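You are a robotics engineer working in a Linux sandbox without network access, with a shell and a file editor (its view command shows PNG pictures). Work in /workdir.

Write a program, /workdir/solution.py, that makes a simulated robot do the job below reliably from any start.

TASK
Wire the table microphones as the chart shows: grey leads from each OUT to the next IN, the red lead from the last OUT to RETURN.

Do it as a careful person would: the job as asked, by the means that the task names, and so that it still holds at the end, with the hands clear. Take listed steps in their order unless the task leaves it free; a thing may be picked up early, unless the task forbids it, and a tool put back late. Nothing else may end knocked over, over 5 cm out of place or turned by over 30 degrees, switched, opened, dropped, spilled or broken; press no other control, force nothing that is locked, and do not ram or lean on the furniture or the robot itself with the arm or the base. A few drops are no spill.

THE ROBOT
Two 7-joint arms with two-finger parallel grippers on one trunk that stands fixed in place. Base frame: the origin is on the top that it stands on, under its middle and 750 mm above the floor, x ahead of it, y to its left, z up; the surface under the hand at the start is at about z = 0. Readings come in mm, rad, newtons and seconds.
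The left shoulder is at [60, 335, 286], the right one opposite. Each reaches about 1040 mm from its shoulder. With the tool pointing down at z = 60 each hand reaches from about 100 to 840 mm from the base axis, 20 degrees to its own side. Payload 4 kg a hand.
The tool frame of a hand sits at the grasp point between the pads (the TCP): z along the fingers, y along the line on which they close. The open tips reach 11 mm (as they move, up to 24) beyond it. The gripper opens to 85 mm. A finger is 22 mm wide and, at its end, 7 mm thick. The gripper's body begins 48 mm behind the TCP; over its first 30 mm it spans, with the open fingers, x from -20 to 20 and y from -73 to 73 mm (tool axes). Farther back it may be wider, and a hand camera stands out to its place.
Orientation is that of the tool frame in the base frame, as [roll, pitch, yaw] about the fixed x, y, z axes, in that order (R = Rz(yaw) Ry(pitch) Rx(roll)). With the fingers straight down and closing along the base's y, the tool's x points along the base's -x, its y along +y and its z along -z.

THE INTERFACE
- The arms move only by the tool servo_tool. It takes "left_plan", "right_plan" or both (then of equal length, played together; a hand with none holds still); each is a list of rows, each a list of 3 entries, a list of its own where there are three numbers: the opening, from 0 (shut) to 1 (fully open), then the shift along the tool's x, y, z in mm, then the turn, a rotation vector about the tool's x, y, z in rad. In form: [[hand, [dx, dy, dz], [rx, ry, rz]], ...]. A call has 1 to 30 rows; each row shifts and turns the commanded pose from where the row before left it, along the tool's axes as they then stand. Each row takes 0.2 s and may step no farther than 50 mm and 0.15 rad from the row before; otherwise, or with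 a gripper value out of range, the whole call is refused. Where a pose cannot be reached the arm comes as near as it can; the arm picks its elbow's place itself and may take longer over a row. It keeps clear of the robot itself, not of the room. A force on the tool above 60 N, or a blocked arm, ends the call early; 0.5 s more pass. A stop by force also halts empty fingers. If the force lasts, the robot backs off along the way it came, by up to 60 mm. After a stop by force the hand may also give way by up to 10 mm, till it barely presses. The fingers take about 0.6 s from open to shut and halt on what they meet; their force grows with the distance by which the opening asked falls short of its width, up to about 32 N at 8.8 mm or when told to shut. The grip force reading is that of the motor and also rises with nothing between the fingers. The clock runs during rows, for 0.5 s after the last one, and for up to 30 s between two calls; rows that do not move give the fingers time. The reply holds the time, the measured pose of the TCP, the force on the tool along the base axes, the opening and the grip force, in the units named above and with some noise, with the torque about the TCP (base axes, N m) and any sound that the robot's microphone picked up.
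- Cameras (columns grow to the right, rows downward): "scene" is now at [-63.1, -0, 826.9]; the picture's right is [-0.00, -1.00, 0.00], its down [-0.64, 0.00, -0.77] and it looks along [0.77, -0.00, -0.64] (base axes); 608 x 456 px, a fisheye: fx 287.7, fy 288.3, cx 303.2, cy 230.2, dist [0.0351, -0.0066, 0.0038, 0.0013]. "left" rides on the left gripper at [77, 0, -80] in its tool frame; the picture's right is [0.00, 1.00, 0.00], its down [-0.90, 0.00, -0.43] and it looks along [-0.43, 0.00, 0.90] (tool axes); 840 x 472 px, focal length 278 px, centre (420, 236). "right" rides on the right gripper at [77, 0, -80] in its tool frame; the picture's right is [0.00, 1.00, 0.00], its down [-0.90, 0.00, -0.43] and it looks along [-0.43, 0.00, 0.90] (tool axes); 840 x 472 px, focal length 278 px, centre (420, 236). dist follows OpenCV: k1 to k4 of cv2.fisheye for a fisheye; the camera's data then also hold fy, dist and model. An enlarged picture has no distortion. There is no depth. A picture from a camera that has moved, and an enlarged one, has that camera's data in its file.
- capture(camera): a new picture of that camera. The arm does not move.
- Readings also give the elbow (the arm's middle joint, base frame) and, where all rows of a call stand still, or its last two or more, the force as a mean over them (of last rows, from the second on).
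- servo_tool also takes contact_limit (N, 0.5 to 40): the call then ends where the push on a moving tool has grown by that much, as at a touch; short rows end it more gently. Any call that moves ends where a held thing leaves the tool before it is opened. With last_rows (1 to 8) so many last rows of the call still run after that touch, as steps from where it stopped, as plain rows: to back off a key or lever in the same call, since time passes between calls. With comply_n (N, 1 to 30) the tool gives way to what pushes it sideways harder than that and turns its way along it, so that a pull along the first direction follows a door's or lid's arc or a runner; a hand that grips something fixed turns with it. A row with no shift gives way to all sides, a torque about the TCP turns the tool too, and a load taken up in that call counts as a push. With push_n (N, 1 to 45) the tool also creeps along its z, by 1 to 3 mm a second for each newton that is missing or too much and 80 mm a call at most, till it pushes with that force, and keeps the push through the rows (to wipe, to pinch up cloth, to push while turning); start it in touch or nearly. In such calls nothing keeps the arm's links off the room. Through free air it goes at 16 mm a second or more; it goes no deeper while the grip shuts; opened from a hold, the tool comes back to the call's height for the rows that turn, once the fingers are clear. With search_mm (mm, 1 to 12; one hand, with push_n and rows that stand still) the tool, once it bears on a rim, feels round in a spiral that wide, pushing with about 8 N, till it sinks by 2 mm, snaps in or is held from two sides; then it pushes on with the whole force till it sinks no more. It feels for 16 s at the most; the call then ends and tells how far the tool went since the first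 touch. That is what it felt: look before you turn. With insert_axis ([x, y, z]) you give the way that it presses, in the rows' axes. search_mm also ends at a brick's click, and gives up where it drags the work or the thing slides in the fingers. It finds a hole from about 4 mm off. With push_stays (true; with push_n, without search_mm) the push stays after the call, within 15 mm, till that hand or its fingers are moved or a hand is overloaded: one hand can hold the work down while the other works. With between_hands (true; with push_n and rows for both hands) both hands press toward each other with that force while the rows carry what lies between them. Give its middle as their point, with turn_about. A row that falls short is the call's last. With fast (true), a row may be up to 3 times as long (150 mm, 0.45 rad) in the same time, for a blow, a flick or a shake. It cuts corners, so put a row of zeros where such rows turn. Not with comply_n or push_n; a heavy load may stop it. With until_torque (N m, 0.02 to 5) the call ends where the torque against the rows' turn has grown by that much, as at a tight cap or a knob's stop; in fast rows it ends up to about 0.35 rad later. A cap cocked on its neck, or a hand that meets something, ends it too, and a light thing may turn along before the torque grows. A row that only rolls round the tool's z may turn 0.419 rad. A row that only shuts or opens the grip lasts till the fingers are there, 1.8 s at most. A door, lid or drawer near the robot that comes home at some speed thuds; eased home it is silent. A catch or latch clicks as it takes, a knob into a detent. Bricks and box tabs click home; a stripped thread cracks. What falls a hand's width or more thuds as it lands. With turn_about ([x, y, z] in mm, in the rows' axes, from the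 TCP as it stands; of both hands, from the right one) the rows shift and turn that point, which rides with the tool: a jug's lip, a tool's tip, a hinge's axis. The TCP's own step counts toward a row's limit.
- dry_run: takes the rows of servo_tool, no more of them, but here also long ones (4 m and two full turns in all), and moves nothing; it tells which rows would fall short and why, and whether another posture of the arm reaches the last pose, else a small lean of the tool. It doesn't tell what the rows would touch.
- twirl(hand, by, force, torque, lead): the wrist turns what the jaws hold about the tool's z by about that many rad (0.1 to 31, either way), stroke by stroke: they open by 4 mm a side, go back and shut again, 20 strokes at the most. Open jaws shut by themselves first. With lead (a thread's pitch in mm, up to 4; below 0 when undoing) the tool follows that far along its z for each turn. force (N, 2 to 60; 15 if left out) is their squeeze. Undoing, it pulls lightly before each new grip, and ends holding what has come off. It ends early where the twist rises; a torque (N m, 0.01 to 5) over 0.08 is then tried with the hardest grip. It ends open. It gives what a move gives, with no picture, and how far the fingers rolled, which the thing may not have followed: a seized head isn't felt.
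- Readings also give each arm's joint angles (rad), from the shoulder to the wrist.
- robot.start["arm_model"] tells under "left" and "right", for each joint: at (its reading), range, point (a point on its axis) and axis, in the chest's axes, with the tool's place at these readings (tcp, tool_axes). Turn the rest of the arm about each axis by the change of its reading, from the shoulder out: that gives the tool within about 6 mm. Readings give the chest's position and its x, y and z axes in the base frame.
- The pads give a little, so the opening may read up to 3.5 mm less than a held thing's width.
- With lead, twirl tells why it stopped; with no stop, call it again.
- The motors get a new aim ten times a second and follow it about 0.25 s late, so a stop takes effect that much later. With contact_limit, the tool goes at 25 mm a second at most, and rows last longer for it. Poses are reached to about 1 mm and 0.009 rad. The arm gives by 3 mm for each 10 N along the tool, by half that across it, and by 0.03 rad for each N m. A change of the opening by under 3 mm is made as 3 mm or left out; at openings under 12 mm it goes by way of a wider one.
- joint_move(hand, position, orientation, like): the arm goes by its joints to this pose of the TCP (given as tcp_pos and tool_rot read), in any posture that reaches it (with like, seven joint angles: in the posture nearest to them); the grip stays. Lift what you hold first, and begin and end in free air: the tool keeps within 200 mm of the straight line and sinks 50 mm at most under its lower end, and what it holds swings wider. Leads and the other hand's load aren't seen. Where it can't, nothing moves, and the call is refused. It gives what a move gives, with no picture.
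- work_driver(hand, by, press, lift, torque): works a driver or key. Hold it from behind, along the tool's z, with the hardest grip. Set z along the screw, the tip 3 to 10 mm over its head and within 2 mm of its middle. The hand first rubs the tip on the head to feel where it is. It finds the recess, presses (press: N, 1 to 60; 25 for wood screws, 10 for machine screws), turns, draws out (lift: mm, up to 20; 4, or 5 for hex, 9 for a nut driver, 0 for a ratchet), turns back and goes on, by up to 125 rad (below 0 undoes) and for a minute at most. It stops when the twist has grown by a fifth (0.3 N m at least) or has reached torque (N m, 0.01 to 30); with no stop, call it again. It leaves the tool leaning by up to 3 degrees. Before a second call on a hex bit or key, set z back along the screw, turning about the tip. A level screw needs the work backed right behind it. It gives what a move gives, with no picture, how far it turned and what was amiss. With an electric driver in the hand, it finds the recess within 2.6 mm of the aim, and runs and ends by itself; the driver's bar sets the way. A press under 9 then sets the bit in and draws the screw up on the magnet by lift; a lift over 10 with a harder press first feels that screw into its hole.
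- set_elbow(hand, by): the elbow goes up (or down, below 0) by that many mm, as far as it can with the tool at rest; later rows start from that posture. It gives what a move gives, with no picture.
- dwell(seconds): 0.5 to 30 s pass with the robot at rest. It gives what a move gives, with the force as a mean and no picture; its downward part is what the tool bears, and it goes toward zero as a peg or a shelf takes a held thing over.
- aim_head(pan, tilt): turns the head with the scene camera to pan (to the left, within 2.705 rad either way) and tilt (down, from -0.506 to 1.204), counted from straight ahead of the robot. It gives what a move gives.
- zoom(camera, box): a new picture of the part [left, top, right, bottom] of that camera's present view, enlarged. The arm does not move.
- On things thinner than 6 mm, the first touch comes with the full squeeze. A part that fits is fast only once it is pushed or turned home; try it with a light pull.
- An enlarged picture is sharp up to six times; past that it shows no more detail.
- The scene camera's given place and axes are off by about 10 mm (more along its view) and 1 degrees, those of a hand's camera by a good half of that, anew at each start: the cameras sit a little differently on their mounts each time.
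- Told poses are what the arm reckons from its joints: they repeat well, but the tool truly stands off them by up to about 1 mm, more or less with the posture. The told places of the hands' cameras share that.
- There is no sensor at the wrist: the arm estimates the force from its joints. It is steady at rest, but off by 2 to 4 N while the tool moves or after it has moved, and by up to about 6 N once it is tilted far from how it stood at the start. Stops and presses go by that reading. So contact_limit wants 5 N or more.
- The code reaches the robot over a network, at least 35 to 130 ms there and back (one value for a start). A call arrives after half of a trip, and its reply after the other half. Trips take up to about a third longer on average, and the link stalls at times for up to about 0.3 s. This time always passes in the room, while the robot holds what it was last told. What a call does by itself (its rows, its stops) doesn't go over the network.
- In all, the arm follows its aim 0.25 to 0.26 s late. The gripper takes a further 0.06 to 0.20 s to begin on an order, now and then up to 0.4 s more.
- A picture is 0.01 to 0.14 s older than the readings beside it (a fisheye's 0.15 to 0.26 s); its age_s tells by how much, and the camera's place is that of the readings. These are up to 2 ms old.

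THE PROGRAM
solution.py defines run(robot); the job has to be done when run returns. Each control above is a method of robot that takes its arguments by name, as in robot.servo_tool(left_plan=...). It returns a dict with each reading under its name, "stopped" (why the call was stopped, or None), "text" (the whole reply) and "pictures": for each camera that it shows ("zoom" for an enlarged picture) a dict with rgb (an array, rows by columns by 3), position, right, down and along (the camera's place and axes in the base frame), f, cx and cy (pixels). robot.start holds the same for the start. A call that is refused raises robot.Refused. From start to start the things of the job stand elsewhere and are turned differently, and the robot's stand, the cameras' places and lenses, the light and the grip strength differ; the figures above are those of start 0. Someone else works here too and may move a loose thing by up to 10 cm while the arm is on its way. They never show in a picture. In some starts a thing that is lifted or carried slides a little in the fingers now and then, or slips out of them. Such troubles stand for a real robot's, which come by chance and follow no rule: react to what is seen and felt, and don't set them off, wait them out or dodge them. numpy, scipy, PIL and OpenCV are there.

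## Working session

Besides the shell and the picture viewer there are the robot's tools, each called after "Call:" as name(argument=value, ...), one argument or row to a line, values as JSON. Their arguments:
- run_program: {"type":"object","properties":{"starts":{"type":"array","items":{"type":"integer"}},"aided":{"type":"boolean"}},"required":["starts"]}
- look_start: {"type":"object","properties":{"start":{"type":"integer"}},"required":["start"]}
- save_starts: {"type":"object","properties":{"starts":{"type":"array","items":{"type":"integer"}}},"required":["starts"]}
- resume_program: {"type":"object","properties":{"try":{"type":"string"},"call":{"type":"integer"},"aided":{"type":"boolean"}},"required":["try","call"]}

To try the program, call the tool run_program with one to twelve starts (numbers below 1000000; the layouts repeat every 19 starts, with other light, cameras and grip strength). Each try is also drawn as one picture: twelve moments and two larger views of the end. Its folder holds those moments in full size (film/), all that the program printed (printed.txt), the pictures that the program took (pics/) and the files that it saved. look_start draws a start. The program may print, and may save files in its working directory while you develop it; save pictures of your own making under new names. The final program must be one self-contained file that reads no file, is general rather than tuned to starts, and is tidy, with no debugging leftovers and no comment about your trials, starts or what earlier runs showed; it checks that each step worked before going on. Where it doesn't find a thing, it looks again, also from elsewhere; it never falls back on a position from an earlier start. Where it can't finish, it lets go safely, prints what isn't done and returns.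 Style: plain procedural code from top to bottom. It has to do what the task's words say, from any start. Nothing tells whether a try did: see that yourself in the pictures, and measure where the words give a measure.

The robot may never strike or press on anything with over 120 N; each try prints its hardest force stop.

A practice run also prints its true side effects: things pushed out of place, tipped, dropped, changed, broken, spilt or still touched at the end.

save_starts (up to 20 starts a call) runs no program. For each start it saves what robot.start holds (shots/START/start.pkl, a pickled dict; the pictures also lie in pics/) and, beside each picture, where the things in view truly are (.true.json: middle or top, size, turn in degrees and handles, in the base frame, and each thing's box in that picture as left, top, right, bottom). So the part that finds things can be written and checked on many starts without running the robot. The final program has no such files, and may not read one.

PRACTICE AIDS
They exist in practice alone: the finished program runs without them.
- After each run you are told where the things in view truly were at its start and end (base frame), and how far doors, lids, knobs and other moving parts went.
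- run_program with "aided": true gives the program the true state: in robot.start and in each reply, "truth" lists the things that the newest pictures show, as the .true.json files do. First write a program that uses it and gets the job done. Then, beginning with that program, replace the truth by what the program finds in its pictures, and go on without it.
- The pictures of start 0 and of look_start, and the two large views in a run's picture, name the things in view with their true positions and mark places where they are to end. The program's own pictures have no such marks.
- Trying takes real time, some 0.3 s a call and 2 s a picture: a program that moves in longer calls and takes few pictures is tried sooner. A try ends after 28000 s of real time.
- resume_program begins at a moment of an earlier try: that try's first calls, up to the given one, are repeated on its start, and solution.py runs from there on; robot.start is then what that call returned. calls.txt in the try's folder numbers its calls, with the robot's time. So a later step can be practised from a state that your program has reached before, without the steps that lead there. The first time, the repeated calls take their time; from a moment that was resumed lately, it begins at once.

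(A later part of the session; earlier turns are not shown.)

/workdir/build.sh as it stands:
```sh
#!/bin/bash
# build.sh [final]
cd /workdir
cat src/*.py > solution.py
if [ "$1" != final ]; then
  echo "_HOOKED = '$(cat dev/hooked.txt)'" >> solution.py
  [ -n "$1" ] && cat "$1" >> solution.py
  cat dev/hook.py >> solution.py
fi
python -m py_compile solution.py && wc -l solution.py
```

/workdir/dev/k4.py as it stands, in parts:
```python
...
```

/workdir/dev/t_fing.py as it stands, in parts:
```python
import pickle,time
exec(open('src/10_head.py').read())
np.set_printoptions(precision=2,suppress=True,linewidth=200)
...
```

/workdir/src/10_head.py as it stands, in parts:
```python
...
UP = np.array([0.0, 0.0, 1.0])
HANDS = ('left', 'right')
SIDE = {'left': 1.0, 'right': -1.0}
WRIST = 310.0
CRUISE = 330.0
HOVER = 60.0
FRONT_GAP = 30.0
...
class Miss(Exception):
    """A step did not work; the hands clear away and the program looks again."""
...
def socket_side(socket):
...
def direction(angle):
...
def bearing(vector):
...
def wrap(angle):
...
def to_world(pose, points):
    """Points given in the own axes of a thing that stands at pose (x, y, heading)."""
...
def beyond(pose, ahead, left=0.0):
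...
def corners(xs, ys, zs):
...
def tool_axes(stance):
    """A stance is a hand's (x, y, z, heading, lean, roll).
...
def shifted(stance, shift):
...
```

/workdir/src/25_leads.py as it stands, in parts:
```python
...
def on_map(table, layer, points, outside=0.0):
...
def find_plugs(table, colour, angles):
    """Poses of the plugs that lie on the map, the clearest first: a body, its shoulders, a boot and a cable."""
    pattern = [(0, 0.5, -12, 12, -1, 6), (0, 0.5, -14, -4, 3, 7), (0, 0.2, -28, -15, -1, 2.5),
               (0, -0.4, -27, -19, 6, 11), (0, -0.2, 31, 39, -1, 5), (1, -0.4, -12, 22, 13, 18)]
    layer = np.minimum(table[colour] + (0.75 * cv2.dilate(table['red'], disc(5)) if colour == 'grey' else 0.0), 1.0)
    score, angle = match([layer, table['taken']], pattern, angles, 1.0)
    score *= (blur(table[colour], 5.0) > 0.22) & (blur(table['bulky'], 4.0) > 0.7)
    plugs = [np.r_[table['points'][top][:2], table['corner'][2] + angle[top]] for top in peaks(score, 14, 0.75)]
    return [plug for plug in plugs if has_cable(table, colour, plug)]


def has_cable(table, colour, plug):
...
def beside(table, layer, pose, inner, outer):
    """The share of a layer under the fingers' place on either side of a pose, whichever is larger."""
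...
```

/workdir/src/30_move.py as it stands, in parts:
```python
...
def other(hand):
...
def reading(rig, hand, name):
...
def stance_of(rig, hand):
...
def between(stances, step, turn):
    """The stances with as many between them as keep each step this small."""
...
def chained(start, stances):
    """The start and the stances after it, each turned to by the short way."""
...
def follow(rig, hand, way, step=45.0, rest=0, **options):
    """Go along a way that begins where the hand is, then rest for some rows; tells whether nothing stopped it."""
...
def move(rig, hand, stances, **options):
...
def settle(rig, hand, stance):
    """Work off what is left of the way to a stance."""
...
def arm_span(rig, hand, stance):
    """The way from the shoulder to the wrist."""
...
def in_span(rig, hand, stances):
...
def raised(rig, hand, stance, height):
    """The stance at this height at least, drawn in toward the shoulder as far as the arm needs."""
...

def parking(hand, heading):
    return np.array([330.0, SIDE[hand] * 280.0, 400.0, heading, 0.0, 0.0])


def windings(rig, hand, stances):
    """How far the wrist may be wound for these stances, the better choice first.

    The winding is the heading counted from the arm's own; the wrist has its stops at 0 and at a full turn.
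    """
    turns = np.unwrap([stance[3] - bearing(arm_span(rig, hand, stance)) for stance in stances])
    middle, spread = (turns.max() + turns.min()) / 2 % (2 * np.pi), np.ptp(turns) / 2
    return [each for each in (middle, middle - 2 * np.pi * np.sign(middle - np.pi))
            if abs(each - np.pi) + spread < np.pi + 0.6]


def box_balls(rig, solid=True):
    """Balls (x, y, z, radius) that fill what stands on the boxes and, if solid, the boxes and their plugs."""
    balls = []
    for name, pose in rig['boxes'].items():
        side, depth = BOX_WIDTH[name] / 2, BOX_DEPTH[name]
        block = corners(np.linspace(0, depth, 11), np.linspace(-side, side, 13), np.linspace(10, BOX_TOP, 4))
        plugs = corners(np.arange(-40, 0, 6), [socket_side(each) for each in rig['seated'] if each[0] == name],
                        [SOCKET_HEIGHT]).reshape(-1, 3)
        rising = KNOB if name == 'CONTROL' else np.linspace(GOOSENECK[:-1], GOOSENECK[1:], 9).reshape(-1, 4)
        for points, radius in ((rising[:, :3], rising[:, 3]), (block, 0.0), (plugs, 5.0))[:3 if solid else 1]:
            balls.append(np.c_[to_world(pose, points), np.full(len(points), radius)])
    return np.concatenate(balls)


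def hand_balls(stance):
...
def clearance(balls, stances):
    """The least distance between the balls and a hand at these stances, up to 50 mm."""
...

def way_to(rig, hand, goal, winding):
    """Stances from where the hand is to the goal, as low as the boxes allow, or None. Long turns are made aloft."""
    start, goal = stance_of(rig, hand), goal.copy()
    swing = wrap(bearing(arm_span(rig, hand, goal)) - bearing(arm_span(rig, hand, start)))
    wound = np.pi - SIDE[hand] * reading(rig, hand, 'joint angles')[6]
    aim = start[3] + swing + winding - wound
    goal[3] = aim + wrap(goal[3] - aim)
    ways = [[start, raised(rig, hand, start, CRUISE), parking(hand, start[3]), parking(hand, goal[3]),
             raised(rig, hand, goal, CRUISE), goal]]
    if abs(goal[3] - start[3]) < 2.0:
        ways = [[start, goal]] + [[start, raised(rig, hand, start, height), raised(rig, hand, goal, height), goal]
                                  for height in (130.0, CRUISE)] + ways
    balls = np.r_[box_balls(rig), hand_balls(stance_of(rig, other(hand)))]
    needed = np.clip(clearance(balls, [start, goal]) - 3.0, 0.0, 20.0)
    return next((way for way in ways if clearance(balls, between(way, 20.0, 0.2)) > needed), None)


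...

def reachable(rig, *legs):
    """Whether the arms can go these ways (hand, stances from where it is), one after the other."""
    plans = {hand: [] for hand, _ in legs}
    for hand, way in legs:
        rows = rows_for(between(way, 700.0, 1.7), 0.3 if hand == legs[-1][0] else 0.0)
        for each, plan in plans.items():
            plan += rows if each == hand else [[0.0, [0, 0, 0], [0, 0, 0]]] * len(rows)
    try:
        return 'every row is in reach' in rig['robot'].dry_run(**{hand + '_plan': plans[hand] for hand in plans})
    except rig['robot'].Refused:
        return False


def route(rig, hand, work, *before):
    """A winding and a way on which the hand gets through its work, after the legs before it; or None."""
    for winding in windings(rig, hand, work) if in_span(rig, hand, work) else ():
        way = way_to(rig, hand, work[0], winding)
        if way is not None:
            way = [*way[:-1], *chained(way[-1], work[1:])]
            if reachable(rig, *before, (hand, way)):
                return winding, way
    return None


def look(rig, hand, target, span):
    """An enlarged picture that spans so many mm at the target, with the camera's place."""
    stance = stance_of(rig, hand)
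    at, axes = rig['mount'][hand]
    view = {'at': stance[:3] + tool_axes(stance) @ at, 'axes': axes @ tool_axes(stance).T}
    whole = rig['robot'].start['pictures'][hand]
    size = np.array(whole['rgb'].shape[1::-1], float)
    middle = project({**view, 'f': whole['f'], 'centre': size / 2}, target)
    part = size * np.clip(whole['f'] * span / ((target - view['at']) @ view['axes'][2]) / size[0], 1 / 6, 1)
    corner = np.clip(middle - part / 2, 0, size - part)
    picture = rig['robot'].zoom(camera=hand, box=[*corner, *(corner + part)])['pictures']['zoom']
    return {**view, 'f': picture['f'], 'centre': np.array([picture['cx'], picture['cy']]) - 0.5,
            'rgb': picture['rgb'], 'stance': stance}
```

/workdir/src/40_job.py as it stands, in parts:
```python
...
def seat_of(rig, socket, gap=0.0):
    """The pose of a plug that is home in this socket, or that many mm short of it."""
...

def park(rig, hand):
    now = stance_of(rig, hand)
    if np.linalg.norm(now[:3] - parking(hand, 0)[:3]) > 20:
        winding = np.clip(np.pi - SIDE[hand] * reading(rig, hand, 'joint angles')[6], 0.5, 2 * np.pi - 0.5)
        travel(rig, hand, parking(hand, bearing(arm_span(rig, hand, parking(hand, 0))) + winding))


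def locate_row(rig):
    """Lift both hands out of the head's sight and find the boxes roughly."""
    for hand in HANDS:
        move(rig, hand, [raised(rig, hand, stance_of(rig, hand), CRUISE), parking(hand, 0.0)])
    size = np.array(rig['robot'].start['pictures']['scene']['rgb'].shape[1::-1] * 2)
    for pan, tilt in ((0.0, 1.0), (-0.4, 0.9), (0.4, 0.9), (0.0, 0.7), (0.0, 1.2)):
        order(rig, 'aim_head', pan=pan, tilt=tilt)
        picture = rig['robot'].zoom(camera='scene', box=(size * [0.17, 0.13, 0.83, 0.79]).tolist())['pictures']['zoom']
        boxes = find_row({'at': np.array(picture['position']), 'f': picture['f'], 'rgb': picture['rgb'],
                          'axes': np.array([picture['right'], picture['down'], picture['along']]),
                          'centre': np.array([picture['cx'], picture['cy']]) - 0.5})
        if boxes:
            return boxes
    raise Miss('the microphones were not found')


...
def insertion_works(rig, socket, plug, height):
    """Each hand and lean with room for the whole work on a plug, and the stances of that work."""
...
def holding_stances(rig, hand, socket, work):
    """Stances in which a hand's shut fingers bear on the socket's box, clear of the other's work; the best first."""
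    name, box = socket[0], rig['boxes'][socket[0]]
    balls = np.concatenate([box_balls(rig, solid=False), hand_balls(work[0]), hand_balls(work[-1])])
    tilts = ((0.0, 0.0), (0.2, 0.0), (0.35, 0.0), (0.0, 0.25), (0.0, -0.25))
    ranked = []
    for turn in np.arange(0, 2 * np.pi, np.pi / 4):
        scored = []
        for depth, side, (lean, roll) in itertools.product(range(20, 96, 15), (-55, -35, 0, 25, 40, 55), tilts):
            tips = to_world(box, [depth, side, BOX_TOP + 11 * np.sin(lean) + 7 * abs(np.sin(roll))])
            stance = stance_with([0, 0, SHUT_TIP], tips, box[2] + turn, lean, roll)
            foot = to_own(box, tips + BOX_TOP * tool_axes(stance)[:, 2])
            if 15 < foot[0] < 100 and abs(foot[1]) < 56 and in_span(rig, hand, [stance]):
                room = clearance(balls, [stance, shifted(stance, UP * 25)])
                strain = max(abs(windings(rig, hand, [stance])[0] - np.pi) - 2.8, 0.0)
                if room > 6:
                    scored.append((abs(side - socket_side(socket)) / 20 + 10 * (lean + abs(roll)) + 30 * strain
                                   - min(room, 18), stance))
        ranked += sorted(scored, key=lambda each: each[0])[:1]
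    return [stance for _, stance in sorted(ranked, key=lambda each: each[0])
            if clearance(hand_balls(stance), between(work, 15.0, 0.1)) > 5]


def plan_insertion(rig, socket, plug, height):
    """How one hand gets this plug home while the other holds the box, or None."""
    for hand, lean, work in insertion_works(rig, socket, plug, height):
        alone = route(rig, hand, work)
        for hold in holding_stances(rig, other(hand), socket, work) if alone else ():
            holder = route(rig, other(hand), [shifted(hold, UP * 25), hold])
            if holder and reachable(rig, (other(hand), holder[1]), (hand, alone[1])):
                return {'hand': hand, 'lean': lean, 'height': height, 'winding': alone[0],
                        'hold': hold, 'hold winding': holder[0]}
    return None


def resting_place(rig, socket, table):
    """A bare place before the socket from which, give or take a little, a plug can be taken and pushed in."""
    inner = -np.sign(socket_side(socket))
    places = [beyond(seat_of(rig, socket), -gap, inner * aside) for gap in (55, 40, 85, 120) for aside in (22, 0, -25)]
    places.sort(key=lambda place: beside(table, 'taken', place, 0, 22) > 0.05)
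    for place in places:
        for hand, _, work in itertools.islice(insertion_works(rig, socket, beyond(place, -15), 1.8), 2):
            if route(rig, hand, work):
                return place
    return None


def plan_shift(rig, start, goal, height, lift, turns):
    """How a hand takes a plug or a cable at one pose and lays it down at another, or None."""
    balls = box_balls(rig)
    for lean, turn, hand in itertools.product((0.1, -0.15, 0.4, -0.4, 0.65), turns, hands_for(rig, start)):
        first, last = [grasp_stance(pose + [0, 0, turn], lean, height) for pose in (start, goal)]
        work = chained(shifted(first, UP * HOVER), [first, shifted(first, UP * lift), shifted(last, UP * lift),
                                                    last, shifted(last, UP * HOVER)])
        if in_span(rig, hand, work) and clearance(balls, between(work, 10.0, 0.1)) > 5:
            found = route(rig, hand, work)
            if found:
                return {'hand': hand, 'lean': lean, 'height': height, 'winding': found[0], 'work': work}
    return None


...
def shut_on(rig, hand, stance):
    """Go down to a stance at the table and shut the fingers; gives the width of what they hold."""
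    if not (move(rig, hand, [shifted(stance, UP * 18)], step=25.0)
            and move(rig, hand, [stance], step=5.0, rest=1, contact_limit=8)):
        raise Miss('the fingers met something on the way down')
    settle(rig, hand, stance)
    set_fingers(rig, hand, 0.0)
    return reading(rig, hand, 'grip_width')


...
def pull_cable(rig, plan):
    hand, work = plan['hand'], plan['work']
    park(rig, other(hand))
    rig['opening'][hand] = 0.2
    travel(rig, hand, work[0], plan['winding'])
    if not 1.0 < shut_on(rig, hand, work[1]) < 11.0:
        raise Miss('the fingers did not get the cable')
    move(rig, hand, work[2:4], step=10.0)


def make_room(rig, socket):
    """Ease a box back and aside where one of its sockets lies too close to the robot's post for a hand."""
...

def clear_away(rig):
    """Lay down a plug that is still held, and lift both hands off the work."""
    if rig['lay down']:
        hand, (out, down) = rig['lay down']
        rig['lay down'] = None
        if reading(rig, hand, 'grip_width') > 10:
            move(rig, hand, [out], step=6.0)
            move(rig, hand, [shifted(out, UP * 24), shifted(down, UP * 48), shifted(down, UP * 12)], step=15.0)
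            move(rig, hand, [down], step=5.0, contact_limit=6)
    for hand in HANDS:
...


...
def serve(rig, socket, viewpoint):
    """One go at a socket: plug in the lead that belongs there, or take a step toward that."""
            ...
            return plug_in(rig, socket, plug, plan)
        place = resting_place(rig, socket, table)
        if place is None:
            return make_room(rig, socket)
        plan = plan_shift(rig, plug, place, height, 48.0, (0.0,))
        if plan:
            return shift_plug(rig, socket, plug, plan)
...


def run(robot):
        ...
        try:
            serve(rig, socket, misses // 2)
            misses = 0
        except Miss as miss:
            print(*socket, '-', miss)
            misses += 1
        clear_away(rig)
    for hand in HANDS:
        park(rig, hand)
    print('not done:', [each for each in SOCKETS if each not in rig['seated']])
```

```bash
cd /workdir; cat > dev/sl.sh <<'E'
#!/bin/bash
# short log
grep -v "^ *#.*dry.*every row\|^ *> fit_box\|^ *< fit_box \[\|^ *> find_plugs\|^ *> is_\|is_covered False\|is_seated True\|^ *look\|> choose_plug\|> clear_away" $1/log.txt | cut -c1-${2:-170}
E
chmod +x dev/sl.sh; dev/sl.sh runs/019_start0 | grep -v "^ *#" | head -70;  dev/sl.sh runs/019_start0 | tail -12
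```

```text
STATE at call 4
> serve (CONTROL,OUT) 0
    < find_plugs ([242.1 59.53 -1.57],[501.2 14.07 -1.57],[389.1 46.84 -1.05],[594.2 21.27 -1.39],..6)
  < choose_plug ([755.2 29.6 -1.39],[753.8 54.11 1.3 754.7 56.96 1.25 ..])
  < is_covered True
  > plan_pull (CONTROL,OUT) [753.8 54.11 1.3 754.7 56.96 1.25 ..]
    > plan_shift [760 74.16 -1.85] [787.8 170.2 -1.85] 0.3 5 (0,3.14)
    < plan_shift None
    > plan_shift [760 74.16 -1.85] [776.7 131.8 -1.85] 0.3 5 (0,3.14)
    < plan_shift None
    > plan_shift [764.9 91.49 -1.84] [791.9 187.8 -1.84] 0.3 5 (0,3.14)
    < plan_shift None
    > plan_shift [764.9 91.49 -1.84] [781.1 149.3 -1.84] 0.3 5 (0,3.14)
    < plan_shift None
    > plan_shift [769.7 108.8 -1.72] [784.5 207.7 -1.72] 0.3 5 (0,3.14)
    < plan_shift None
    > plan_shift [769.7 108.8 -1.72] [778.6 168.2 -1.72] 0.3 5 (0,3.14)
    < plan_shift None
    > plan_shift [769.7 126.8 -1.54] [767 226.8 -1.54] 0.3 5 (0,3.14)
    < plan_shift {}
  < plan_pull {}
  > pull_cable
STATE at call 21
> serve (CONTROL,OUT) 0
    < find_plugs ([592.3 21.35 4.81],[387.6 46.51 5.16],[502.5 13.95 4.81],[242.3 61.26 4.81],..6)
  < choose_plug ([745.7 129.3 4.81],[743.1 153.6 7.2 745 155.9 7.15 ..])
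  < is_covered True
  > plan_pull (CONTROL,OUT) [743.1 153.6 7.2 745 155.9 7.15 ..]
    > plan_shift [754.3 171.1 -1.92] [788.5 265.1 -1.92] 0.3 5 (0,3.14)
    < plan_shift {}
  < plan_pull {}
  > pull_cable
  < pull_cable MISS the fingers did not get the cable
< serve MISS the fingers did not get the cable
STATE at call 35
> serve (CONTROL,OUT) 0
    < find_plugs ([591.5 20.85 4.81],[386.9 46.79 5.16],[501.8 14.35 4.81],[241.5 60.39 4.81],..5)
  < choose_plug ([591.5 20.85 4.81],[588.4 45.63 8.11 587.6 48.54 8.11 ..])
  > plan_insertion (CONTROL,OUT) [591.5 20.85 4.81] 1.8
  < plan_insertion {}
  > hold_down right [701.2 -175.7 89.3 4.89 0 0] 4.64
  > measure_box (CONTROL,OUT)
  > pick_plug grey [591.5 20.85 4.81]
    < find_plugs ([592.5 20.95 4.81])
  < pick_plug ([592.5 20.95 4.81],1.79)
  > push_home left (CONTROL,OUT) 0.25 1.79
  < push_home True
STATE at call 59
> serve (MIC 1,IN) 0
    < find_plugs ([387.8 46.25 5.16],[497.8 2.08 4.12],[466.6 95.62 5.34],[243.4 59.84 4.81],..5)
  < choose_plug ([497.8 2.08 4.12],[511.5 22.03 7.06 513.6 24.13 7.06 ..])
  > plan_insertion (MIC 1,IN) [497.8 2.08 4.12] 1.8
  < plan_insertion {}
  > hold_down right [520.1 -154.9 89.3 10.08 0 0] 3.42
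  > measure_box (MIC 1,IN)
  > pick_plug grey [497.8 2.08 4.12]
    < find_plugs ([497.6 3.47 4.08])
  < pick_plug ([497.6 3.47 4.08],2.19)
  > push_home left (MIC 1,IN) 0.25 2.19
  < push_home True
STATE at call 85
> serve (MIC 1,OUT) 0
    < find_plugs ([389.1 45.17 5.16],[467.9 93.4 5.34],[240.7 58.34 4.64],[150.2 56.11 4.64])
  < choose_plug ([467.9 93.4 5.34],[454.1 113.2 8.53 452.2 115.6 8.53 ..])
  > plan_insertion (MIC 1,OUT) [467.9 93.4 5.34] 1.8
  < plan_insertion {}
  > hold_down right [523.6 -126 89.3 10.08 0 0] 3.37
  > measure_box (MIC 1,OUT)
  > pick_plug grey [467.9 93.4 5.34]
    < find_plugs ([468.5 92.59 5.26])
  #128 L 13 [330.7 1.8 49.7] F [-0 1 -1] w [14.8] el [283 221 626] q7 -2.46  
  > push_home left (MIC 2,IN) 0.25 1.79
    #130 L 5 [331.9 -11.6 50.4] F [0 1 -1] w [14.8] el [287 216 622] q7 -2.51  
    #131 L 2 [332 -11.7 50.5] F [-0 1 -2] w [14.8] el [287 217 621] q7 -2.5  
    #132 L 2 [331.1 -10.6 50.4] F [-0 2 -1] w [14.8] el [286 217 622] q7 -2.51  
    #133 L 23 contact_limit=20 [330.9 -31.5 50.3] F [-0 4 -1] w [14.8] el [283 200 618] q7 -2.52 stopped in row 23 (left hand): LIMIT snap
  < push_home True
  #134 L 2 [330.8 -32 50.3] F [-0 3 -0] w [26.7] el [284 202 618] q7 -2.52  
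  #135 L 4 [330.8 -20.9 105.2] F [-1 1 -1] w [26.7] el [252 238 649] q7 -2.48  
  #136 R 3 [237.6 -85.1 107.4] F [1 2 -1] w [0] el [50 -189 682] q7 -2.75  
  #137 R 14 [248.5 -113.4 337.1] F [-0 0 -1] w [0] el [90 -396 700] q7 -3 stopped in row 8 (right hand): the arm was blocked  the right upper arm leant on something, up t
< clear_away MISS the right hand did not get through
```

```bash
cd /workdir && dev/sl.sh runs/019_start15 230 | awk '/serve \(MIC 3,IN\)/{c++} c>=1 && c<=2' | head -60
```

```text
> serve (MIC 3,IN) 0
  #143 R 8 [240.4 -224.9 332.2] F [0 1 0] w [85.1] el [-103 -323 674] q7 2.81  
    < find_plugs ([323.3 -258 -0.37])
  < choose_plug ([323.3 -258 -0.37],[296.1 -246.2 2.77 293.3 -245.2 2.77 ..])
  > plan_insertion (MIC 3,IN) [323.3 -258 -0.37] 1.8
  < plan_insertion None
  > resting_place (MIC 3,IN)
  < resting_place [339.2 -312.7 0.08]
  > plan_shift [323.3 -258 -0.37] [339.2 -312.7 0.08] 1.8 48 (0)
  < plan_shift {}
  > shift_plug (MIC 3,IN) [323.3 -258 -0.37]
    > pick_plug grey [323.3 -258 -0.37]
      #149 R 9 [314.3 -254.6 86] F [1 1 1] w [25.6] el [193 -318 685] q7 1.91  
      < find_plugs ([320.5 -256.9 -0.33])
      #151 R 2 [313.1 -254.2 42.6] F [-2 -1 0] w [25.6] el [242 -273 661] q7 1.76  
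      #152 R 5 contact_limit=8 [312.9 -254 26.9] F [-0 0 0] w [25.6] el [254 -239 648] q7 1.73  
      #153 R 2 [312.3 -253.9 26] F [-0 2 -0] w [25.6] el [255 -236 647] q7 1.73  
      #154 R 2 [312.4 -253.8 26.1] F [0 2 0] w [15.4] el [255 -236 647] q7 1.73  
    < pick_plug ([320.5 -256.9 -0.33],2.12)
    #155 R 14 [329.2 -313.8 37.7] F [-0 1 1] w [14.7] el [259 -335 657] q7 2.23  
    #156 R 3 contact_limit=6 [330.2 -312.7 26.2] F [-2 2 3] w [14.7] el [275 -315 648] q7 2.22  
  #157 R 2 [330.2 -312.7 26.1] F [-0 1 0] w [27.2] el [275 -315 647] q7 2.22  
  #158 R 4 [320.4 -314.2 81.4] F [0 1 0] w [27.2] el [195 -393 679] q7 2.41  
STATE at call 158
> serve (MIC 3,IN) 0
  #159 R 9 [242.4 -224.4 332.2] F [1 0 -0] w [85.1] el [-98 -325 676] q7 2.81  
    < find_plugs ([345.9 -310.6 -0.55])
  < choose_plug ([345.9 -310.6 -0.55],[325.1 -296.1 2.4 322.9 -294 2.4 ..])
  > plan_insertion (MIC 3,IN) [345.9 -310.6 -0.55] 1.8
  < plan_insertion None
  > resting_place (MIC 3,IN)
  < resting_place [335.6 -265.7 0.08]
  > plan_shift [345.9 -310.6 -0.55] [335.6 -265.7 0.08] 1.8 48 (0)
  < plan_shift {}
  > shift_plug (MIC 3,IN) [345.9 -310.6 -0.55]
    > pick_plug grey [345.9 -310.6 -0.55]
      #165 R 10 [338.2 -307 86.7] F [1 1 -0] w [25.9] el [199 -346 683] q7 1.97  
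      < find_plugs ([343.1 -311.2 -0.63])
      #167 R 2 [336.2 -306.4 43.2] F [-0 0 0] w [25.9] el [252 -309 660] q7 1.75  
      #168 R 5 contact_limit=8 [336.1 -305.6 25.8] F [0 1 0] w [25.9] el [274 -288 646] q7 1.72  
      #169 R 2 [336.1 -305.7 25.8] F [0 1 -0] w [15.4] el [274 -288 646] q7 1.72  
    < pick_plug ([343.1 -311.2 -0.63],1.82)
    #170 R 17 [326.3 -267 38.8] F [-0 -0 -0] w [15.4] el [256 -302 657] q7 2.04  
    #171 R 3 contact_limit=6 [326.4 -265.8 25.9] F [1 0 2] w [15.4] el [268 -272 647] q7 2.02 stopped in row 3 (right hand): LIMIT 
  #172 R 2 [326.4 -265.8 25.8] F [0 1 1] w [27.2] el [268 -272 647] q7 2.02  
  #173 R 4 [316.8 -266.5 81.7] F [-1 0 -1] w [27.2] el [205 -359 680] q7 2.21  
STATE at call 173
```

```bash
cd /workdir && grep "#137" runs/019_start0/log.txt; grep -B9 -A8 "> hold_down" runs/019_start0/log.txt | tail -18 | cut -c1-260; awk '/serve \(MIC 3,IN\)/{c++} c==1' runs/019_start15/log.txt | grep -A8 "> plan_insertion" | cut -c1-300; grep -h "hold_down\|push_home .*(" runs/019_start15/log.txt
```

```text
  #137 R 14 [248.5 -113.4 337.1] F [-0 0 -1] w [0] el [90 -396 700] q7 -3 stopped in row 8 (right hand): the arm was blocked  the right upper arm leant on something, up to 49 N hardest press of base, trunk or arm so far: 42 N stops so far: 1
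    < find_plugs ([151.2 55.11 4.65],[243.7 60.25 4.82],[377.9 28.66 4.47])
  < choose_plug ([377.9 28.66 4.47],[384.9 52.7 7.42 386.3 55.35 7.37 ..])
  > is_covered grey [377.9 28.66 4.47]
  < is_covered False
  > plan_insertion (MIC 2,IN) [377.9 28.66 4.47] 1.8
    #112 dry 7 every row is in reach
    #113 dry 7 every row is in reach
    #114 dry 14 every row is in reach
  < plan_insertion {}
  > hold_down right [236.4 -84.88 90.31 7.83 0 -0.25] 0.348
    #115 R 28 [238.3 -84.1 114.9] F [-0 -1 1] w [0] el [82 -212 689] q7 -3.05  
    #116 R 10 contact_limit=6 [235.8 -85.4 90] F [0 0 1] w [0] el [62 -171 676] q7 -2.83 stopped in row 10 (right hand): LIMIT 
    #117 R 5 push_n=24 push_stays=True [235.9 -85.3 89.8] F [-5 -2 22] w [0] el [64 -172 676] q7 -2.82  
  > measure_box (MIC 2,IN)
    #118 L 10 [299.6 10.7 80.2] F [1 1 -0] w [85.3] el [251 240 650] q7 -2.51  
    look 15 measure_box call 119
    > fit_box MIC 2 [297.9 -51.23 4.69]
    < fit_box [297.3 -52.08 4.69]
  > plan_insertion (MIC 3,IN) [323.3 -258 -0.37] 1.8
    #145 dry 7 every row is in reach
    #146 dry 7 every row is in reach
  < plan_insertion None
  > resting_place (MIC 3,IN)
    #147 dry 7 every row is in reach
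  < resting_place [339.2 -312.7 0.08]
  > plan_shift [323.3 -258 -0.37] [339.2 -312.7 0.08] 1.8 48 (0)
    #148 dry 6 every row is in reach
  > hold_down right [476.6 231.1 89.3 1.42 0 0] 0.481
  > push_home left (CONTROL,OUT) 0.25 2.69
  > hold_down right [508.2 88.24 89.3 5.48 0 0] 4.72
  > push_home left (MIC 1,IN) 0.25 1.99
  > hold_down left [476.9 87.19 89.3 4.69 0 0] 5.23
  > push_home right (MIC 1,OUT) 0.25 2.09
  > hold_down left [487.6 -102.3 90.31 5.39 0 -0.25] 6.07
  > push_home right (MIC 2,IN) 0.25 1.39
  > hold_down left [451.9 -96.53 90.31 3.04 0 0.25] 3.77
  > push_home right (MIC 2,OUT) 0.25 3.19
```

View /workdir/runs/019_start0/film.png

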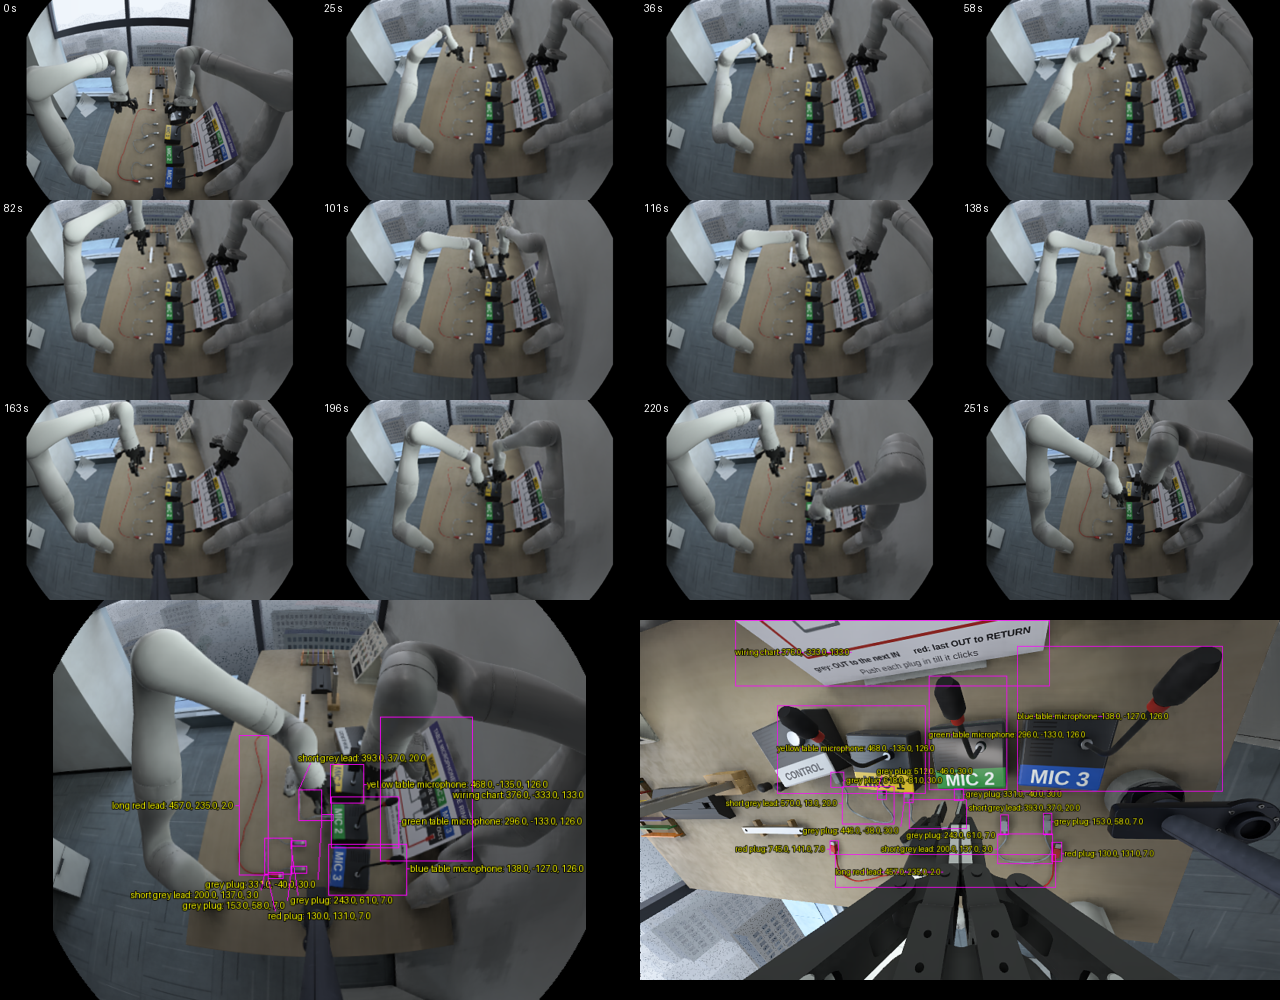

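```bash
cd /workdir && grep -A9 "> pull_cable" runs/019_start0/log.txt | cut -c1-200; grep -h "#.* R " runs/013_start0/log.txt runs/019_start0/log.txt | sed 's/.*el \[//; s/\].*//' | awk '{print $2}' | sort -n | head -5
```

```text
  > pull_cable
    #11 L 8 [769.1 140.1 86.1] F [0 3 -2] w [16.8] el [466 351 394] q7 -1.82  
    #12 L 2 [769.2 141.7 43.1] F [-1 2 1] w [16.8] el [470 356 376] q7 -1.79  
    #13 L 5 contact_limit=8 [769.5 141.7 27.4] F [-1 2 3] w [17.2] el [471 357 372] q7 -1.8  
    #14 L 2 [769.5 141.7 27.4] F [-2 3 4] w [17.2] el [471 356 372] q7 -1.8  
    #15 L 2 [769.8 141.9 27.4] F [-1 4 6] w [16.8] el [472 356 368] q7 -1.78  
    #16 L 2 [769.8 141.8 27.4] F [-2 5 6] w [16.8] el [472 356 369] q7 -1.79  
    #17 L 2 [769.8 141.8 27.4] F [-2 5 8] w [17.2] el [472 356 369] q7 -1.79  
    #18 L 2 [770.4 141.1 27.2] F [-0 3 7] w [2.8] el [471 356 370] q7 -1.79  
    #19 L 11 [765.2 238.3 27.2] F [1 -4 4] w [2.8] el [461 422 375] q7 -1.68  
--
  > pull_cable
    #25 L 30 [329.9 280.4 399] F [-2 1 -2] w [16.8] el [17 322 704] q7 1.27  
    #26 L 19 [750.1 157.2 85.9] F [-1 2 -2] w [16.8] el [439 199 415] q7 1.37  
    #27 L 2 [750.2 158 45.1] F [1 2 -1] w [16.8] el [445 203 398] q7 1.33  
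    #28 L 5 contact_limit=8 [749.7 157.4 26.8] F [1 0 2] w [16.8] el [447 200 389] q7 1.31  
    #29 L 2 [749.7 157.6 26.8] F [1 0 2] w [16.8] el [447 202 389] q7 1.32  
    #30 L 2 [749.7 157.6 26.8] F [1 0 3] w [16.8] el [447 202 389] q7 1.31  
    #31 L 2 [749.6 157.4 26.8] F [0 0 4] w [16.8] el [447 201 390] q7 1.31  
    #32 L 2 [749.6 157.4 26.8] F [0 0 5] w [16.8] el [447 201 390] q7 1.31  
    #33 L 2 [750.1 157.3 26.9] F [1 2 5] w [15.3] el [447 200 388] q7 1.31  
-396
-357
-356
-356
-356
```

```bash
cd /workdir && python - <<'E'
p='src/10_head.py'; s=open(p).read()
s=s.replace("WRIST = 310.0\n","UPPER_ARM, FOREARM, WRIST = 421.0, 314.0, 310.0\n")
open(p,'w').write(s)

p='src/25_leads.py'; s=open(p).read()
s=s.replace('''    return [plug for plug in plugs if has_cable(table, colour, plug)]
''','''    body = corners(np.arange(-12, 9), np.arange(-5, 6), [0])
    return [plug for plug in plugs
            if on_map(table, colour, to_world(plug, body)).mean() > 0.5 and has_cable(table, colour, plug)]
''')
open(p,'w').write(s)

p='src/30_move.py'; s=open(p).read()
a=s.index('def windings('); b=s.index('def box_balls(')
s=s[:a]+'''def wrist_angles(rig, hand, stance):
    """How far the wrist is wound and bent at a stance, with the elbow up. Its stops lie at no and at a full turn."""
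    span = arm_span(rig, hand, stance)
    length = np.linalg.norm(span)
    droop = np.arccos(np.clip((length ** 2 + FOREARM ** 2 - UPPER_ARM ** 2) / (2 * length * FOREARM), -1, 1))
    slope = np.arcsin(span[2] / length) - droop
    forearm = (direction(bearing(span)) * np.cos(slope) + UP * np.sin(slope)) @ tool_axes(stance)
    return bearing(-forearm) % (2 * np.pi), np.arccos(forearm[2])


def windings(rig, hand, stances):
    """How far the wrist may be wound for these stances, the better choice first."""
    turns = np.unwrap([wrist_angles(rig, hand, stance)[0] for stance in stances])
    middle, spread = (turns.max() + turns.min()) / 2 % (2 * np.pi), np.ptp(turns) / 2
    return [each for each in (middle, middle - 2 * np.pi * np.sign(middle - np.pi))
            if abs(each - np.pi) + spread < np.pi + 0.6]


def wound(rig, hand):
    return np.pi - SIDE[hand] * reading(rig, hand, 'joint angles')[6]


'''+s[b:]
a=s.index('def way_to('); b=s.index('def reachable(')
s=s[:a]+'''def way_to(rig, hand, goal, winding, neighbour):
    """Stances from where the hand is to the goal, as low as the boxes and the other hand's stance allow, or None.

    Long turns are made aloft.
    """
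    start, goal = stance_of(rig, hand), goal.copy()
    swing = wrap(bearing(arm_span(rig, hand, goal)) - bearing(arm_span(rig, hand, start)))
    aim = start[3] + swing + winding - wound(rig, hand)
    goal[3] = aim + wrap(goal[3] - aim)
    ways = [[start, raised(rig, hand, start, CRUISE), parking(hand, start[3] - swing_to_park(rig, hand, start)),
             parking(hand, goal[3] - swing_to_park(rig, hand, goal)), raised(rig, hand, goal, CRUISE), goal]]
    if abs(goal[3] - start[3]) < 2.4:
        ways = [[start, goal]] + [[start, raised(rig, hand, start, height), raised(rig, hand, goal, height), goal]
                                  for height in (130.0, CRUISE)] + ways
    balls = np.r_[box_balls(rig), hand_balls(neighbour)]
    needed = np.clip(clearance(balls, [start, goal]) - 3.0, 0.0, 20.0)
    return next((way for way in ways if clearance(balls, between(way, 20.0, 0.2)) > needed), None)


def travel(rig, hand, goal, winding=None, rest=0):
    winding = wrist_angles(rig, hand, goal)[0] if winding is None else winding
    way = way_to(rig, hand, goal, winding, stance_of(rig, other(hand)))
    if way is None or not follow(rig, hand, way, rest=rest):
        raise Miss(f'the {hand} hand did not get through')


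def way_to_park(rig, hand):
    """The way to the hand's place aloft, with the wrist wound much as it is; None if it is barred."""
    now, winding = stance_of(rig, hand), np.clip(wound(rig, hand), 1.0, 2 * np.pi - 1.0)
    if np.linalg.norm(now[:3] - parking(hand, 0)[:3]) < 20:
        return [now, now]
    goal = parking(hand, bearing(arm_span(rig, hand, parking(hand, 0))) + winding)
    return way_to(rig, hand, goal, winding, stance_of(rig, other(hand)))


def park(rig, hand):
    way = way_to_park(rig, hand)
    if way is None or (way[0] is not way[-1] and not follow(rig, hand, way)):
        raise Miss(f'the {hand} hand did not get clear')


'''+s[b:]
s=s.replace('''def wrist_angles(''','''def swing_to_park(rig, hand, stance):
    return wrap(bearing(arm_span(rig, hand, stance)) - bearing(arm_span(rig, hand, parking(hand, 0))))


def wrist_angles(''')
a=s.index('def route('); b=s.index('def look(')
s=s[:a]+'''def route(rig, hand, work, before):
    """A winding and a way on which the hand gets through its work once the other has gone a way; or None."""
    for winding in windings(rig, hand, work) if before is not None and in_span(rig, hand, work) else ():
        way = way_to(rig, hand, work[0], winding, before[-1])
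        if way is not None:
            way = [*way[:-1], *chained(way[-1], work[1:])]
            if reachable(rig, (other(hand), before), (hand, way)):
                return winding, way
    return None


'''+s[b:]
open(p,'w').write(s)

p='src/40_job.py'; s=open(p).read()
a=s.index('def park('); b=s.index('def locate_row(')
s=s[:a]+s[b:]
s=s.replace('''                room = clearance(balls, [stance, shifted(stance, UP * 25)])
                strain = max(abs(windings(rig, hand, [stance])[0] - np.pi) - 2.8, 0.0)
                if room > 6:
                    scored.append((abs(side - socket_side(socket)) / 20 + 10 * (lean + abs(roll)) + 30 * strain
                                   - min(room, 18), stance))
''','''                winding, bend = wrist_angles(rig, hand, stance)
                strain = max(abs(winding - np.pi) - 2.2, 0.45 - bend, 0.0)
                room = clearance(balls, [stance, shifted(stance, UP * 25)]) if strain < 0.3 else 0.0
                if room > 6:
                    scored.append((abs(side - socket_side(socket)) / 20 + 15 * (lean + abs(roll)) + 30 * strain
                                   - min(room, 14), stance))
''')
a=s.index('def plan_insertion('); b=s.index('def plan_shift(')
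s=s[:a]+'''def plan_insertion(rig, socket, plug, height):
    """How one hand gets this plug home while the other holds the box, or None."""
    for hand, lean, work in insertion_works(rig, socket, plug, height):
        if not route(rig, hand, work, way_to_park(rig, other(hand))):
            continue
        for hold in holding_stances(rig, other(hand), socket, work):
            holder = route(rig, other(hand), [shifted(hold, UP * 25), hold], [stance_of(rig, hand)] * 2)
            worker = holder and route(rig, hand, work, holder[1])
            if worker:
                return {'hand': hand, 'lean': lean, 'height': height, 'winding': worker[0],
                        'hold': hold, 'hold winding': holder[0]}
    return None


def resting_place(rig, socket, table):
    """A bare place before the socket from which, give or take a little, a plug can be taken and pushed in."""
    inner = -np.sign(socket_side(socket))
    places = [beyond(seat_of(rig, socket), -gap, inner * aside) for gap in (55, 40, 85, 120) for aside in (22, 0, -25)]
    places.sort(key=lambda place: beside(table, 'taken', place, 0, 22) > 0.05)
    return next((place for place in places if plan_insertion(rig, socket, beyond(place, -15), 1.8)), None)


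'''+s[b:]
s=s.replace("found = route(rig, hand, work)","found = route(rig, hand, work, way_to_park(rig, other(hand)))")
s=s.replace('''        if found:
            rig['opening'][hand] = 0.0
''','''        if found:
            park(rig, other(hand))
            rig['opening'][hand] = 0.0
''')
s=s.replace('''    if not (move(rig, hand, [shifted(stance, UP * 18)], step=25.0)
            and move(rig, hand, [stance], step=5.0, rest=1, contact_limit=8)):
        raise Miss('the fingers met something on the way down')
    settle(rig, hand, stance)
''','''    move(rig, hand, [shifted(stance, UP * 18)], step=25.0)
    move(rig, hand, [stance], step=5.0, rest=1, contact_limit=8)
    short = stance_of(rig, hand)[2] - stance[2]
    if short > 3.0:
        raise Miss('the fingers met something on the way down')
    settle(rig, hand, shifted(stance, UP * short))
''')
s=s.replace('''        place = resting_place(rig, socket, table)
        if place is None:
            return make_room(rig, socket)
        plan = plan_shift(rig, plug, place, height, 48.0, (0.0,))
''','''        if not plan_insertion(rig, socket, seat_of(rig, socket, FRONT_GAP), height):
            return make_room(rig, socket)
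        place = resting_place(rig, socket, table)
        plan = place is not None and plan_shift(rig, plug, place, height, 48.0, (0.0,))
''')
s=s.replace('''        try:
            serve(rig, socket, misses // 2)
            misses = 0
        except Miss as miss:
            print(*socket, '-', miss)
            misses += 1
        clear_away(rig)
''','''        try:
            clear_away(rig)
            serve(rig, socket, misses // 2)
            misses = 0
        except Miss as miss:
            print(*socket, '-', miss)
            misses += 1
    clear_away(rig)
''')
s=s.replace("rig['opening'][hand] = 0.2\n","rig['opening'][hand] = 0.25\n")
open(p,'w').write(s)
E
python - <<'E'
import sys,re; sys.path.insert(0,'/workdir/dev')
from common import *
class R: start={'chest position':[0,0,285.6],'arm_model':{h:{'point':[0,[60,335*SIDE[h],0]]} for h in HANDS}}
rig={'robot':R}
for hand,st,q7 in (('left',[514.3,-33.6,49.2,4.586,.279,0],-2.293),('right',[238.3,-84.1,114.9,7.83,0,-.25],-3.05),('right',[522.2,-105.7,89.8,7.72,0,0],-2.417),('left',[182.7,-26.3,49.1,4.6,.25,0],-2.61),('right',[312.4,-253.8,26.1,-.33,.1,0],1.73)):
    print(np.round(wrist_angles(rig,hand,np.array(st)),2),round(np.pi-SIDE[hand]*q7,2))
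E
./build.sh
```

```text
[4.86 0.73] 5.43
[6.17 0.48] 0.09
[0.98 0.87] 0.72
[4.87 0.17] 5.75
[4.11 0.07] 4.87
1254 solution.py
```

```bash
cd /workdir && python - <<'E'
p='src/30_move.py'; s=open(p).read()
a=s.index('def swing_to_park('); b=s.index('def windings(')
s=s[:a]+'''def arm_bearing(rig, hand, stance):
    return bearing(arm_span(rig, hand, stance))


def wrist_bend(rig, hand, stance):
    """The angle between the forearm and the hand, with the elbow up. A nearly straight wrist moves wildly."""
    span = arm_span(rig, hand, stance)
    length = np.linalg.norm(span)
    droop = np.arccos(np.clip((length ** 2 + FOREARM ** 2 - UPPER_ARM ** 2) / (2 * length * FOREARM), -1, 1))
    slope = np.arcsin(span[2] / length) - droop
    return np.arccos((direction(bearing(span)) * np.cos(slope) + UP * np.sin(slope)) @ tool_axes(stance)[:, 2])


def winding_at(rig, hand, stance):
    """The hand's heading counted from the arm's. The wrist has its stops at none and at a full turn."""
    return (stance[3] - arm_bearing(rig, hand, stance)) % (2 * np.pi)


def parking(rig, hand, winding):
    stance = np.array([330.0, SIDE[hand] * 280.0, 400.0, 0.0, 0.0, 0.0])
    return stance + [0, 0, 0, arm_bearing(rig, hand, stance) + winding, 0, 0]


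'''+s[b:]
a=s.index('def parking(hand, heading)'); b=s.index('def arm_bearing(')
s=s[:a]+s[b:]
s=s.replace("wrist_angles(rig, hand, stance)[0]","winding_at(rig, hand, stance)").replace("wrist_angles(rig, hand, goal)[0]","winding_at(rig, hand, goal)")
a=s.index('    swing = wrap(bearing(arm_span(rig, hand, goal))'); b=s.index('    if abs(goal[3] - start[3]) < 2.4')
s=s[:a]+'''    here, there = arm_bearing(rig, hand, start), arm_bearing(rig, hand, goal)
    aim = start[3] + there - here + winding - wound(rig, hand)
    goal[3] = aim + wrap(goal[3] - aim)
    ways = [[start, raised(rig, hand, start, CRUISE), parking(rig, hand, start[3] - here),
             parking(rig, hand, goal[3] - there), raised(rig, hand, goal, CRUISE), goal]]
'''+s[b:]
s=s.replace('''    if np.linalg.norm(now[:3] - parking(hand, 0)[:3]) < 20:
        return [now, now]
    goal = parking(hand, bearing(arm_span(rig, hand, parking(hand, 0))) + winding)
    return way_to(rig, hand, goal, winding, stance_of(rig, other(hand)))
''','''    goal = parking(rig, hand, winding)
    if np.linalg.norm((goal - now)[:3]) < 20:
        return [now, now]
    return way_to(rig, hand, goal, winding, stance_of(rig, other(hand)))
''')
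open(p,'w').write(s)
p='src/40_job.py'; s=open(p).read()
s=s.replace('''                winding, bend = wrist_angles(rig, hand, stance)
                strain = max(abs(winding - np.pi) - 2.2, 0.45 - bend, 0.0)
''','''                strain = max(abs(winding_at(rig, hand, stance) - np.pi) - 2.2, 0.55 - wrist_bend(rig, hand, stance), 0)
''')
s=s.replace('''        move(rig, hand, [raised(rig, hand, stance_of(rig, hand), CRUISE), parking(hand, 0.0)])
''','''        now = stance_of(rig, hand)
        move(rig, hand, [raised(rig, hand, now, CRUISE), parking(rig, hand, np.clip(wound(rig, hand), 1.0, 5.3))])
''')
open(p,'w').write(s)
E
grep -n "parking(" src/*.py; ./build.sh; python dev/k4.py | cut -c1-100 | grep -v "^13\|CONTROL"
```

```text
src/30_move.py:117:def parking(rig, hand, winding):
src/30_move.py:176:    ways = [[start, raised(rig, hand, start, CRUISE), parking(rig, hand, start[3] - here),
src/30_move.py:177:             parking(rig, hand, goal[3] - there), raised(rig, hand, goal, CRUISE), goal]]
src/30_move.py:196:    goal = parking(rig, hand, winding)
src/40_job.py:26:        move(rig, hand, [raised(rig, hand, now, CRUISE), parking(rig, hand, np.clip(wound(rig, hand), 1.0, 5.3))])
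1259 solution.py
0 MIC 1 IN [('l', 0.25, 7, [(95, 55, -0.8, 0.0, 0.0)]), ('l', 0.1, 5, [(95, 55, -2.4, 0.0, 0.0)])] 2
0 MIC 1 OUT [('l', 0.25, 7, [(35, 55, -2.4, 0.0, 0.0)]), ('l', 0.1, 5, [(50, 55, -2.4, 0.0, 0.0)])] 
0 MIC 2 IN [('l', 0.25, 4, [(95, 55, -0.8, 0.0, 0.0)]), ('l', 0.1, 2, [(95, 55, -0.8, 0.0, 0.0)])] 1
0 MIC 2 OUT [('l', 0.25, 6, [(50, 55, -0.8, 0.0, 0.0)]), ('l', 0.1, 4, [(65, 55, -0.8, 0.0, 0.0)])] 
0 MIC 3 IN [('l', 0.25, 5, [(95, 55, -0.8, 0.0, 0.0)]), ('l', 0.1, 2, [(35, -55, 1.6, 0.35, 0.0)])] 
0 MIC 3 OUT [('l', 0.1, 3, [(65, 55, -0.8, 0.0, 0.0)]), ('l', 0.0, 3, [(80, 55, -0.8, 0.0, 0.0)])] 1
4 MIC 1 IN [('l', 0.25, 7, [(95, 55, -0.8, 0.0, 0.0)]), ('l', 0.1, 5, [(95, 55, -2.4, 0.0, 0.0)])] 1
4 MIC 1 OUT [('l', 0.25, 7, [(35, 55, -2.4, 0.0, 0.0)]), ('l', 0.1, 5, [(50, 55, -2.4, 0.0, 0.0)])] 
4 MIC 2 IN [('l', 0.25, 6, [(95, 55, -0.8, 0.0, 0.0)]), ('l', 0.1, 4, [(95, 55, -0.8, 0.0, 0.0)])] 1
4 MIC 2 OUT [('l', 0.25, 7, [(35, 55, -2.4, 0.0, 0.0)]), ('l', 0.1, 5, [(50, 55, -2.4, 0.0, 0.0)])] 
4 MIC 3 IN [('l', 0.25, 6, [(95, 55, 0.8, 0.0, 0.0)]), ('l', 0.1, 2, [(35, -55, 1.6, 0.35, 0.0)])] 1
4 MIC 3 OUT [('l', 0.1, 4, [(50, 55, -1.6, 0.2, 0.0)]), ('l', 0.0, 3, [(50, 55, -1.6, 0.2, 0.0)])] 1
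16 MIC 1 IN [('l', 0.25, 7, [(95, 55, -0.8, 0.0, 0.0)]), ('l', 0.1, 5, [(95, 55, -2.4, 0.0, 0.0)])] 
16 MIC 1 OUT [('l', 0.25, 7, [(35, 55, -2.4, 0.0, 0.0)]), ('l', 0.1, 6, [(50, 55, -2.4, 0.0, 0.0)])]
16 MIC 2 IN [('l', 0.25, 4, [(95, 55, -0.8, 0.0, 0.0)]), ('l', 0.1, 2, [(95, 55, -0.8, 0.0, 0.0)])] 
16 MIC 2 OUT [('l', 0.25, 6, [(50, 55, -0.8, 0.0, 0.0)]), ('l', 0.1, 3, [(65, 55, -0.8, 0.0, 0.0)])]
16 MIC 3 IN [('l', 0.25, 7, [(35, -55, 1.6, 0.2, 0.0)]), ('l', 0.1, 2, [(35, -55, 1.6, 0.35, 0.0)])]
16 MIC 3 OUT [('l', 0.25, 7, [(80, 40, -0.8, 0.2, 0.0)]), ('l', 0.1, 6, [(65, 40, -2.4, 0.0, 0.25)])
2 MIC 1 IN [('l', 0.25, 7, [(95, 55, -0.8, 0.0, 0.0)]), ('l', 0.1, 6, [(95, 55, -2.4, 0.0, 0.0)])] 2
2 MIC 1 OUT [('r', 0.25, 6, [(35, 55, -2.4, 0.0, 0.0)]), ('r', 0.1, 5, [(50, 55, -2.4, 0.0, 0.0)])] 
2 MIC 2 IN [('r', 0.25, 4, [(95, 55, 0.8, 0.0, 0.0)]), ('r', 0.1, 2, [(35, -55, 1.6, 0.2, 0.0)])] 1.
2 MIC 2 OUT [('r', 0.25, 6, [(95, 55, 0.8, 0.0, 0.0)]), ('r', 0.1, 4, [(50, 55, -3.1, 0.0, 0.0)])] 1
2 MIC 3 IN [('r', 0.1, 0, []), ('r', 0.0, 0, [])] 0.6
2 MIC 3 OUT [('r', 0.1, 5, [(50, 40, -3.1, 0.0, 0.25)]), ('r', 0.0, 5, [(50, 40, -3.1, 0.0, 0.25)])]
15 MIC 1 IN [('l', 0.25, 7, [(95, 55, -0.8, 0.0, 0.0)]), ('l', 0.1, 6, [(95, 55, -2.4, 0.0, 0.0)])] 
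15 MIC 1 OUT [('l', 0.25, 7, [(35, 55, -2.4, 0.0, 0.0)]), ('l', 0.1, 6, [(50, 55, -2.4, 0.0, 0.0)])]
15 MIC 2 IN [('r', 0.25, 6, [(95, 55, 0.8, 0.0, 0.0)]), ('r', 0.1, 4, [(95, 55, -2.4, 0.0, 0.0)])] 1
15 MIC 2 OUT [('r', 0.25, 7, [(35, 55, -2.4, 0.0, 0.0)]), ('r', 0.1, 4, [(50, 55, -2.4, 0.0, 0.0)])]
15 MIC 3 IN [('r', 0.1, 0, []), ('r', 0.0, 0, [])] 0.7
15 MIC 3 OUT [('r', 0.1, 1, [(50, 55, -3.1, 0.0, 0.0)]), ('r', 0.0, 0, [])] 0.6
```

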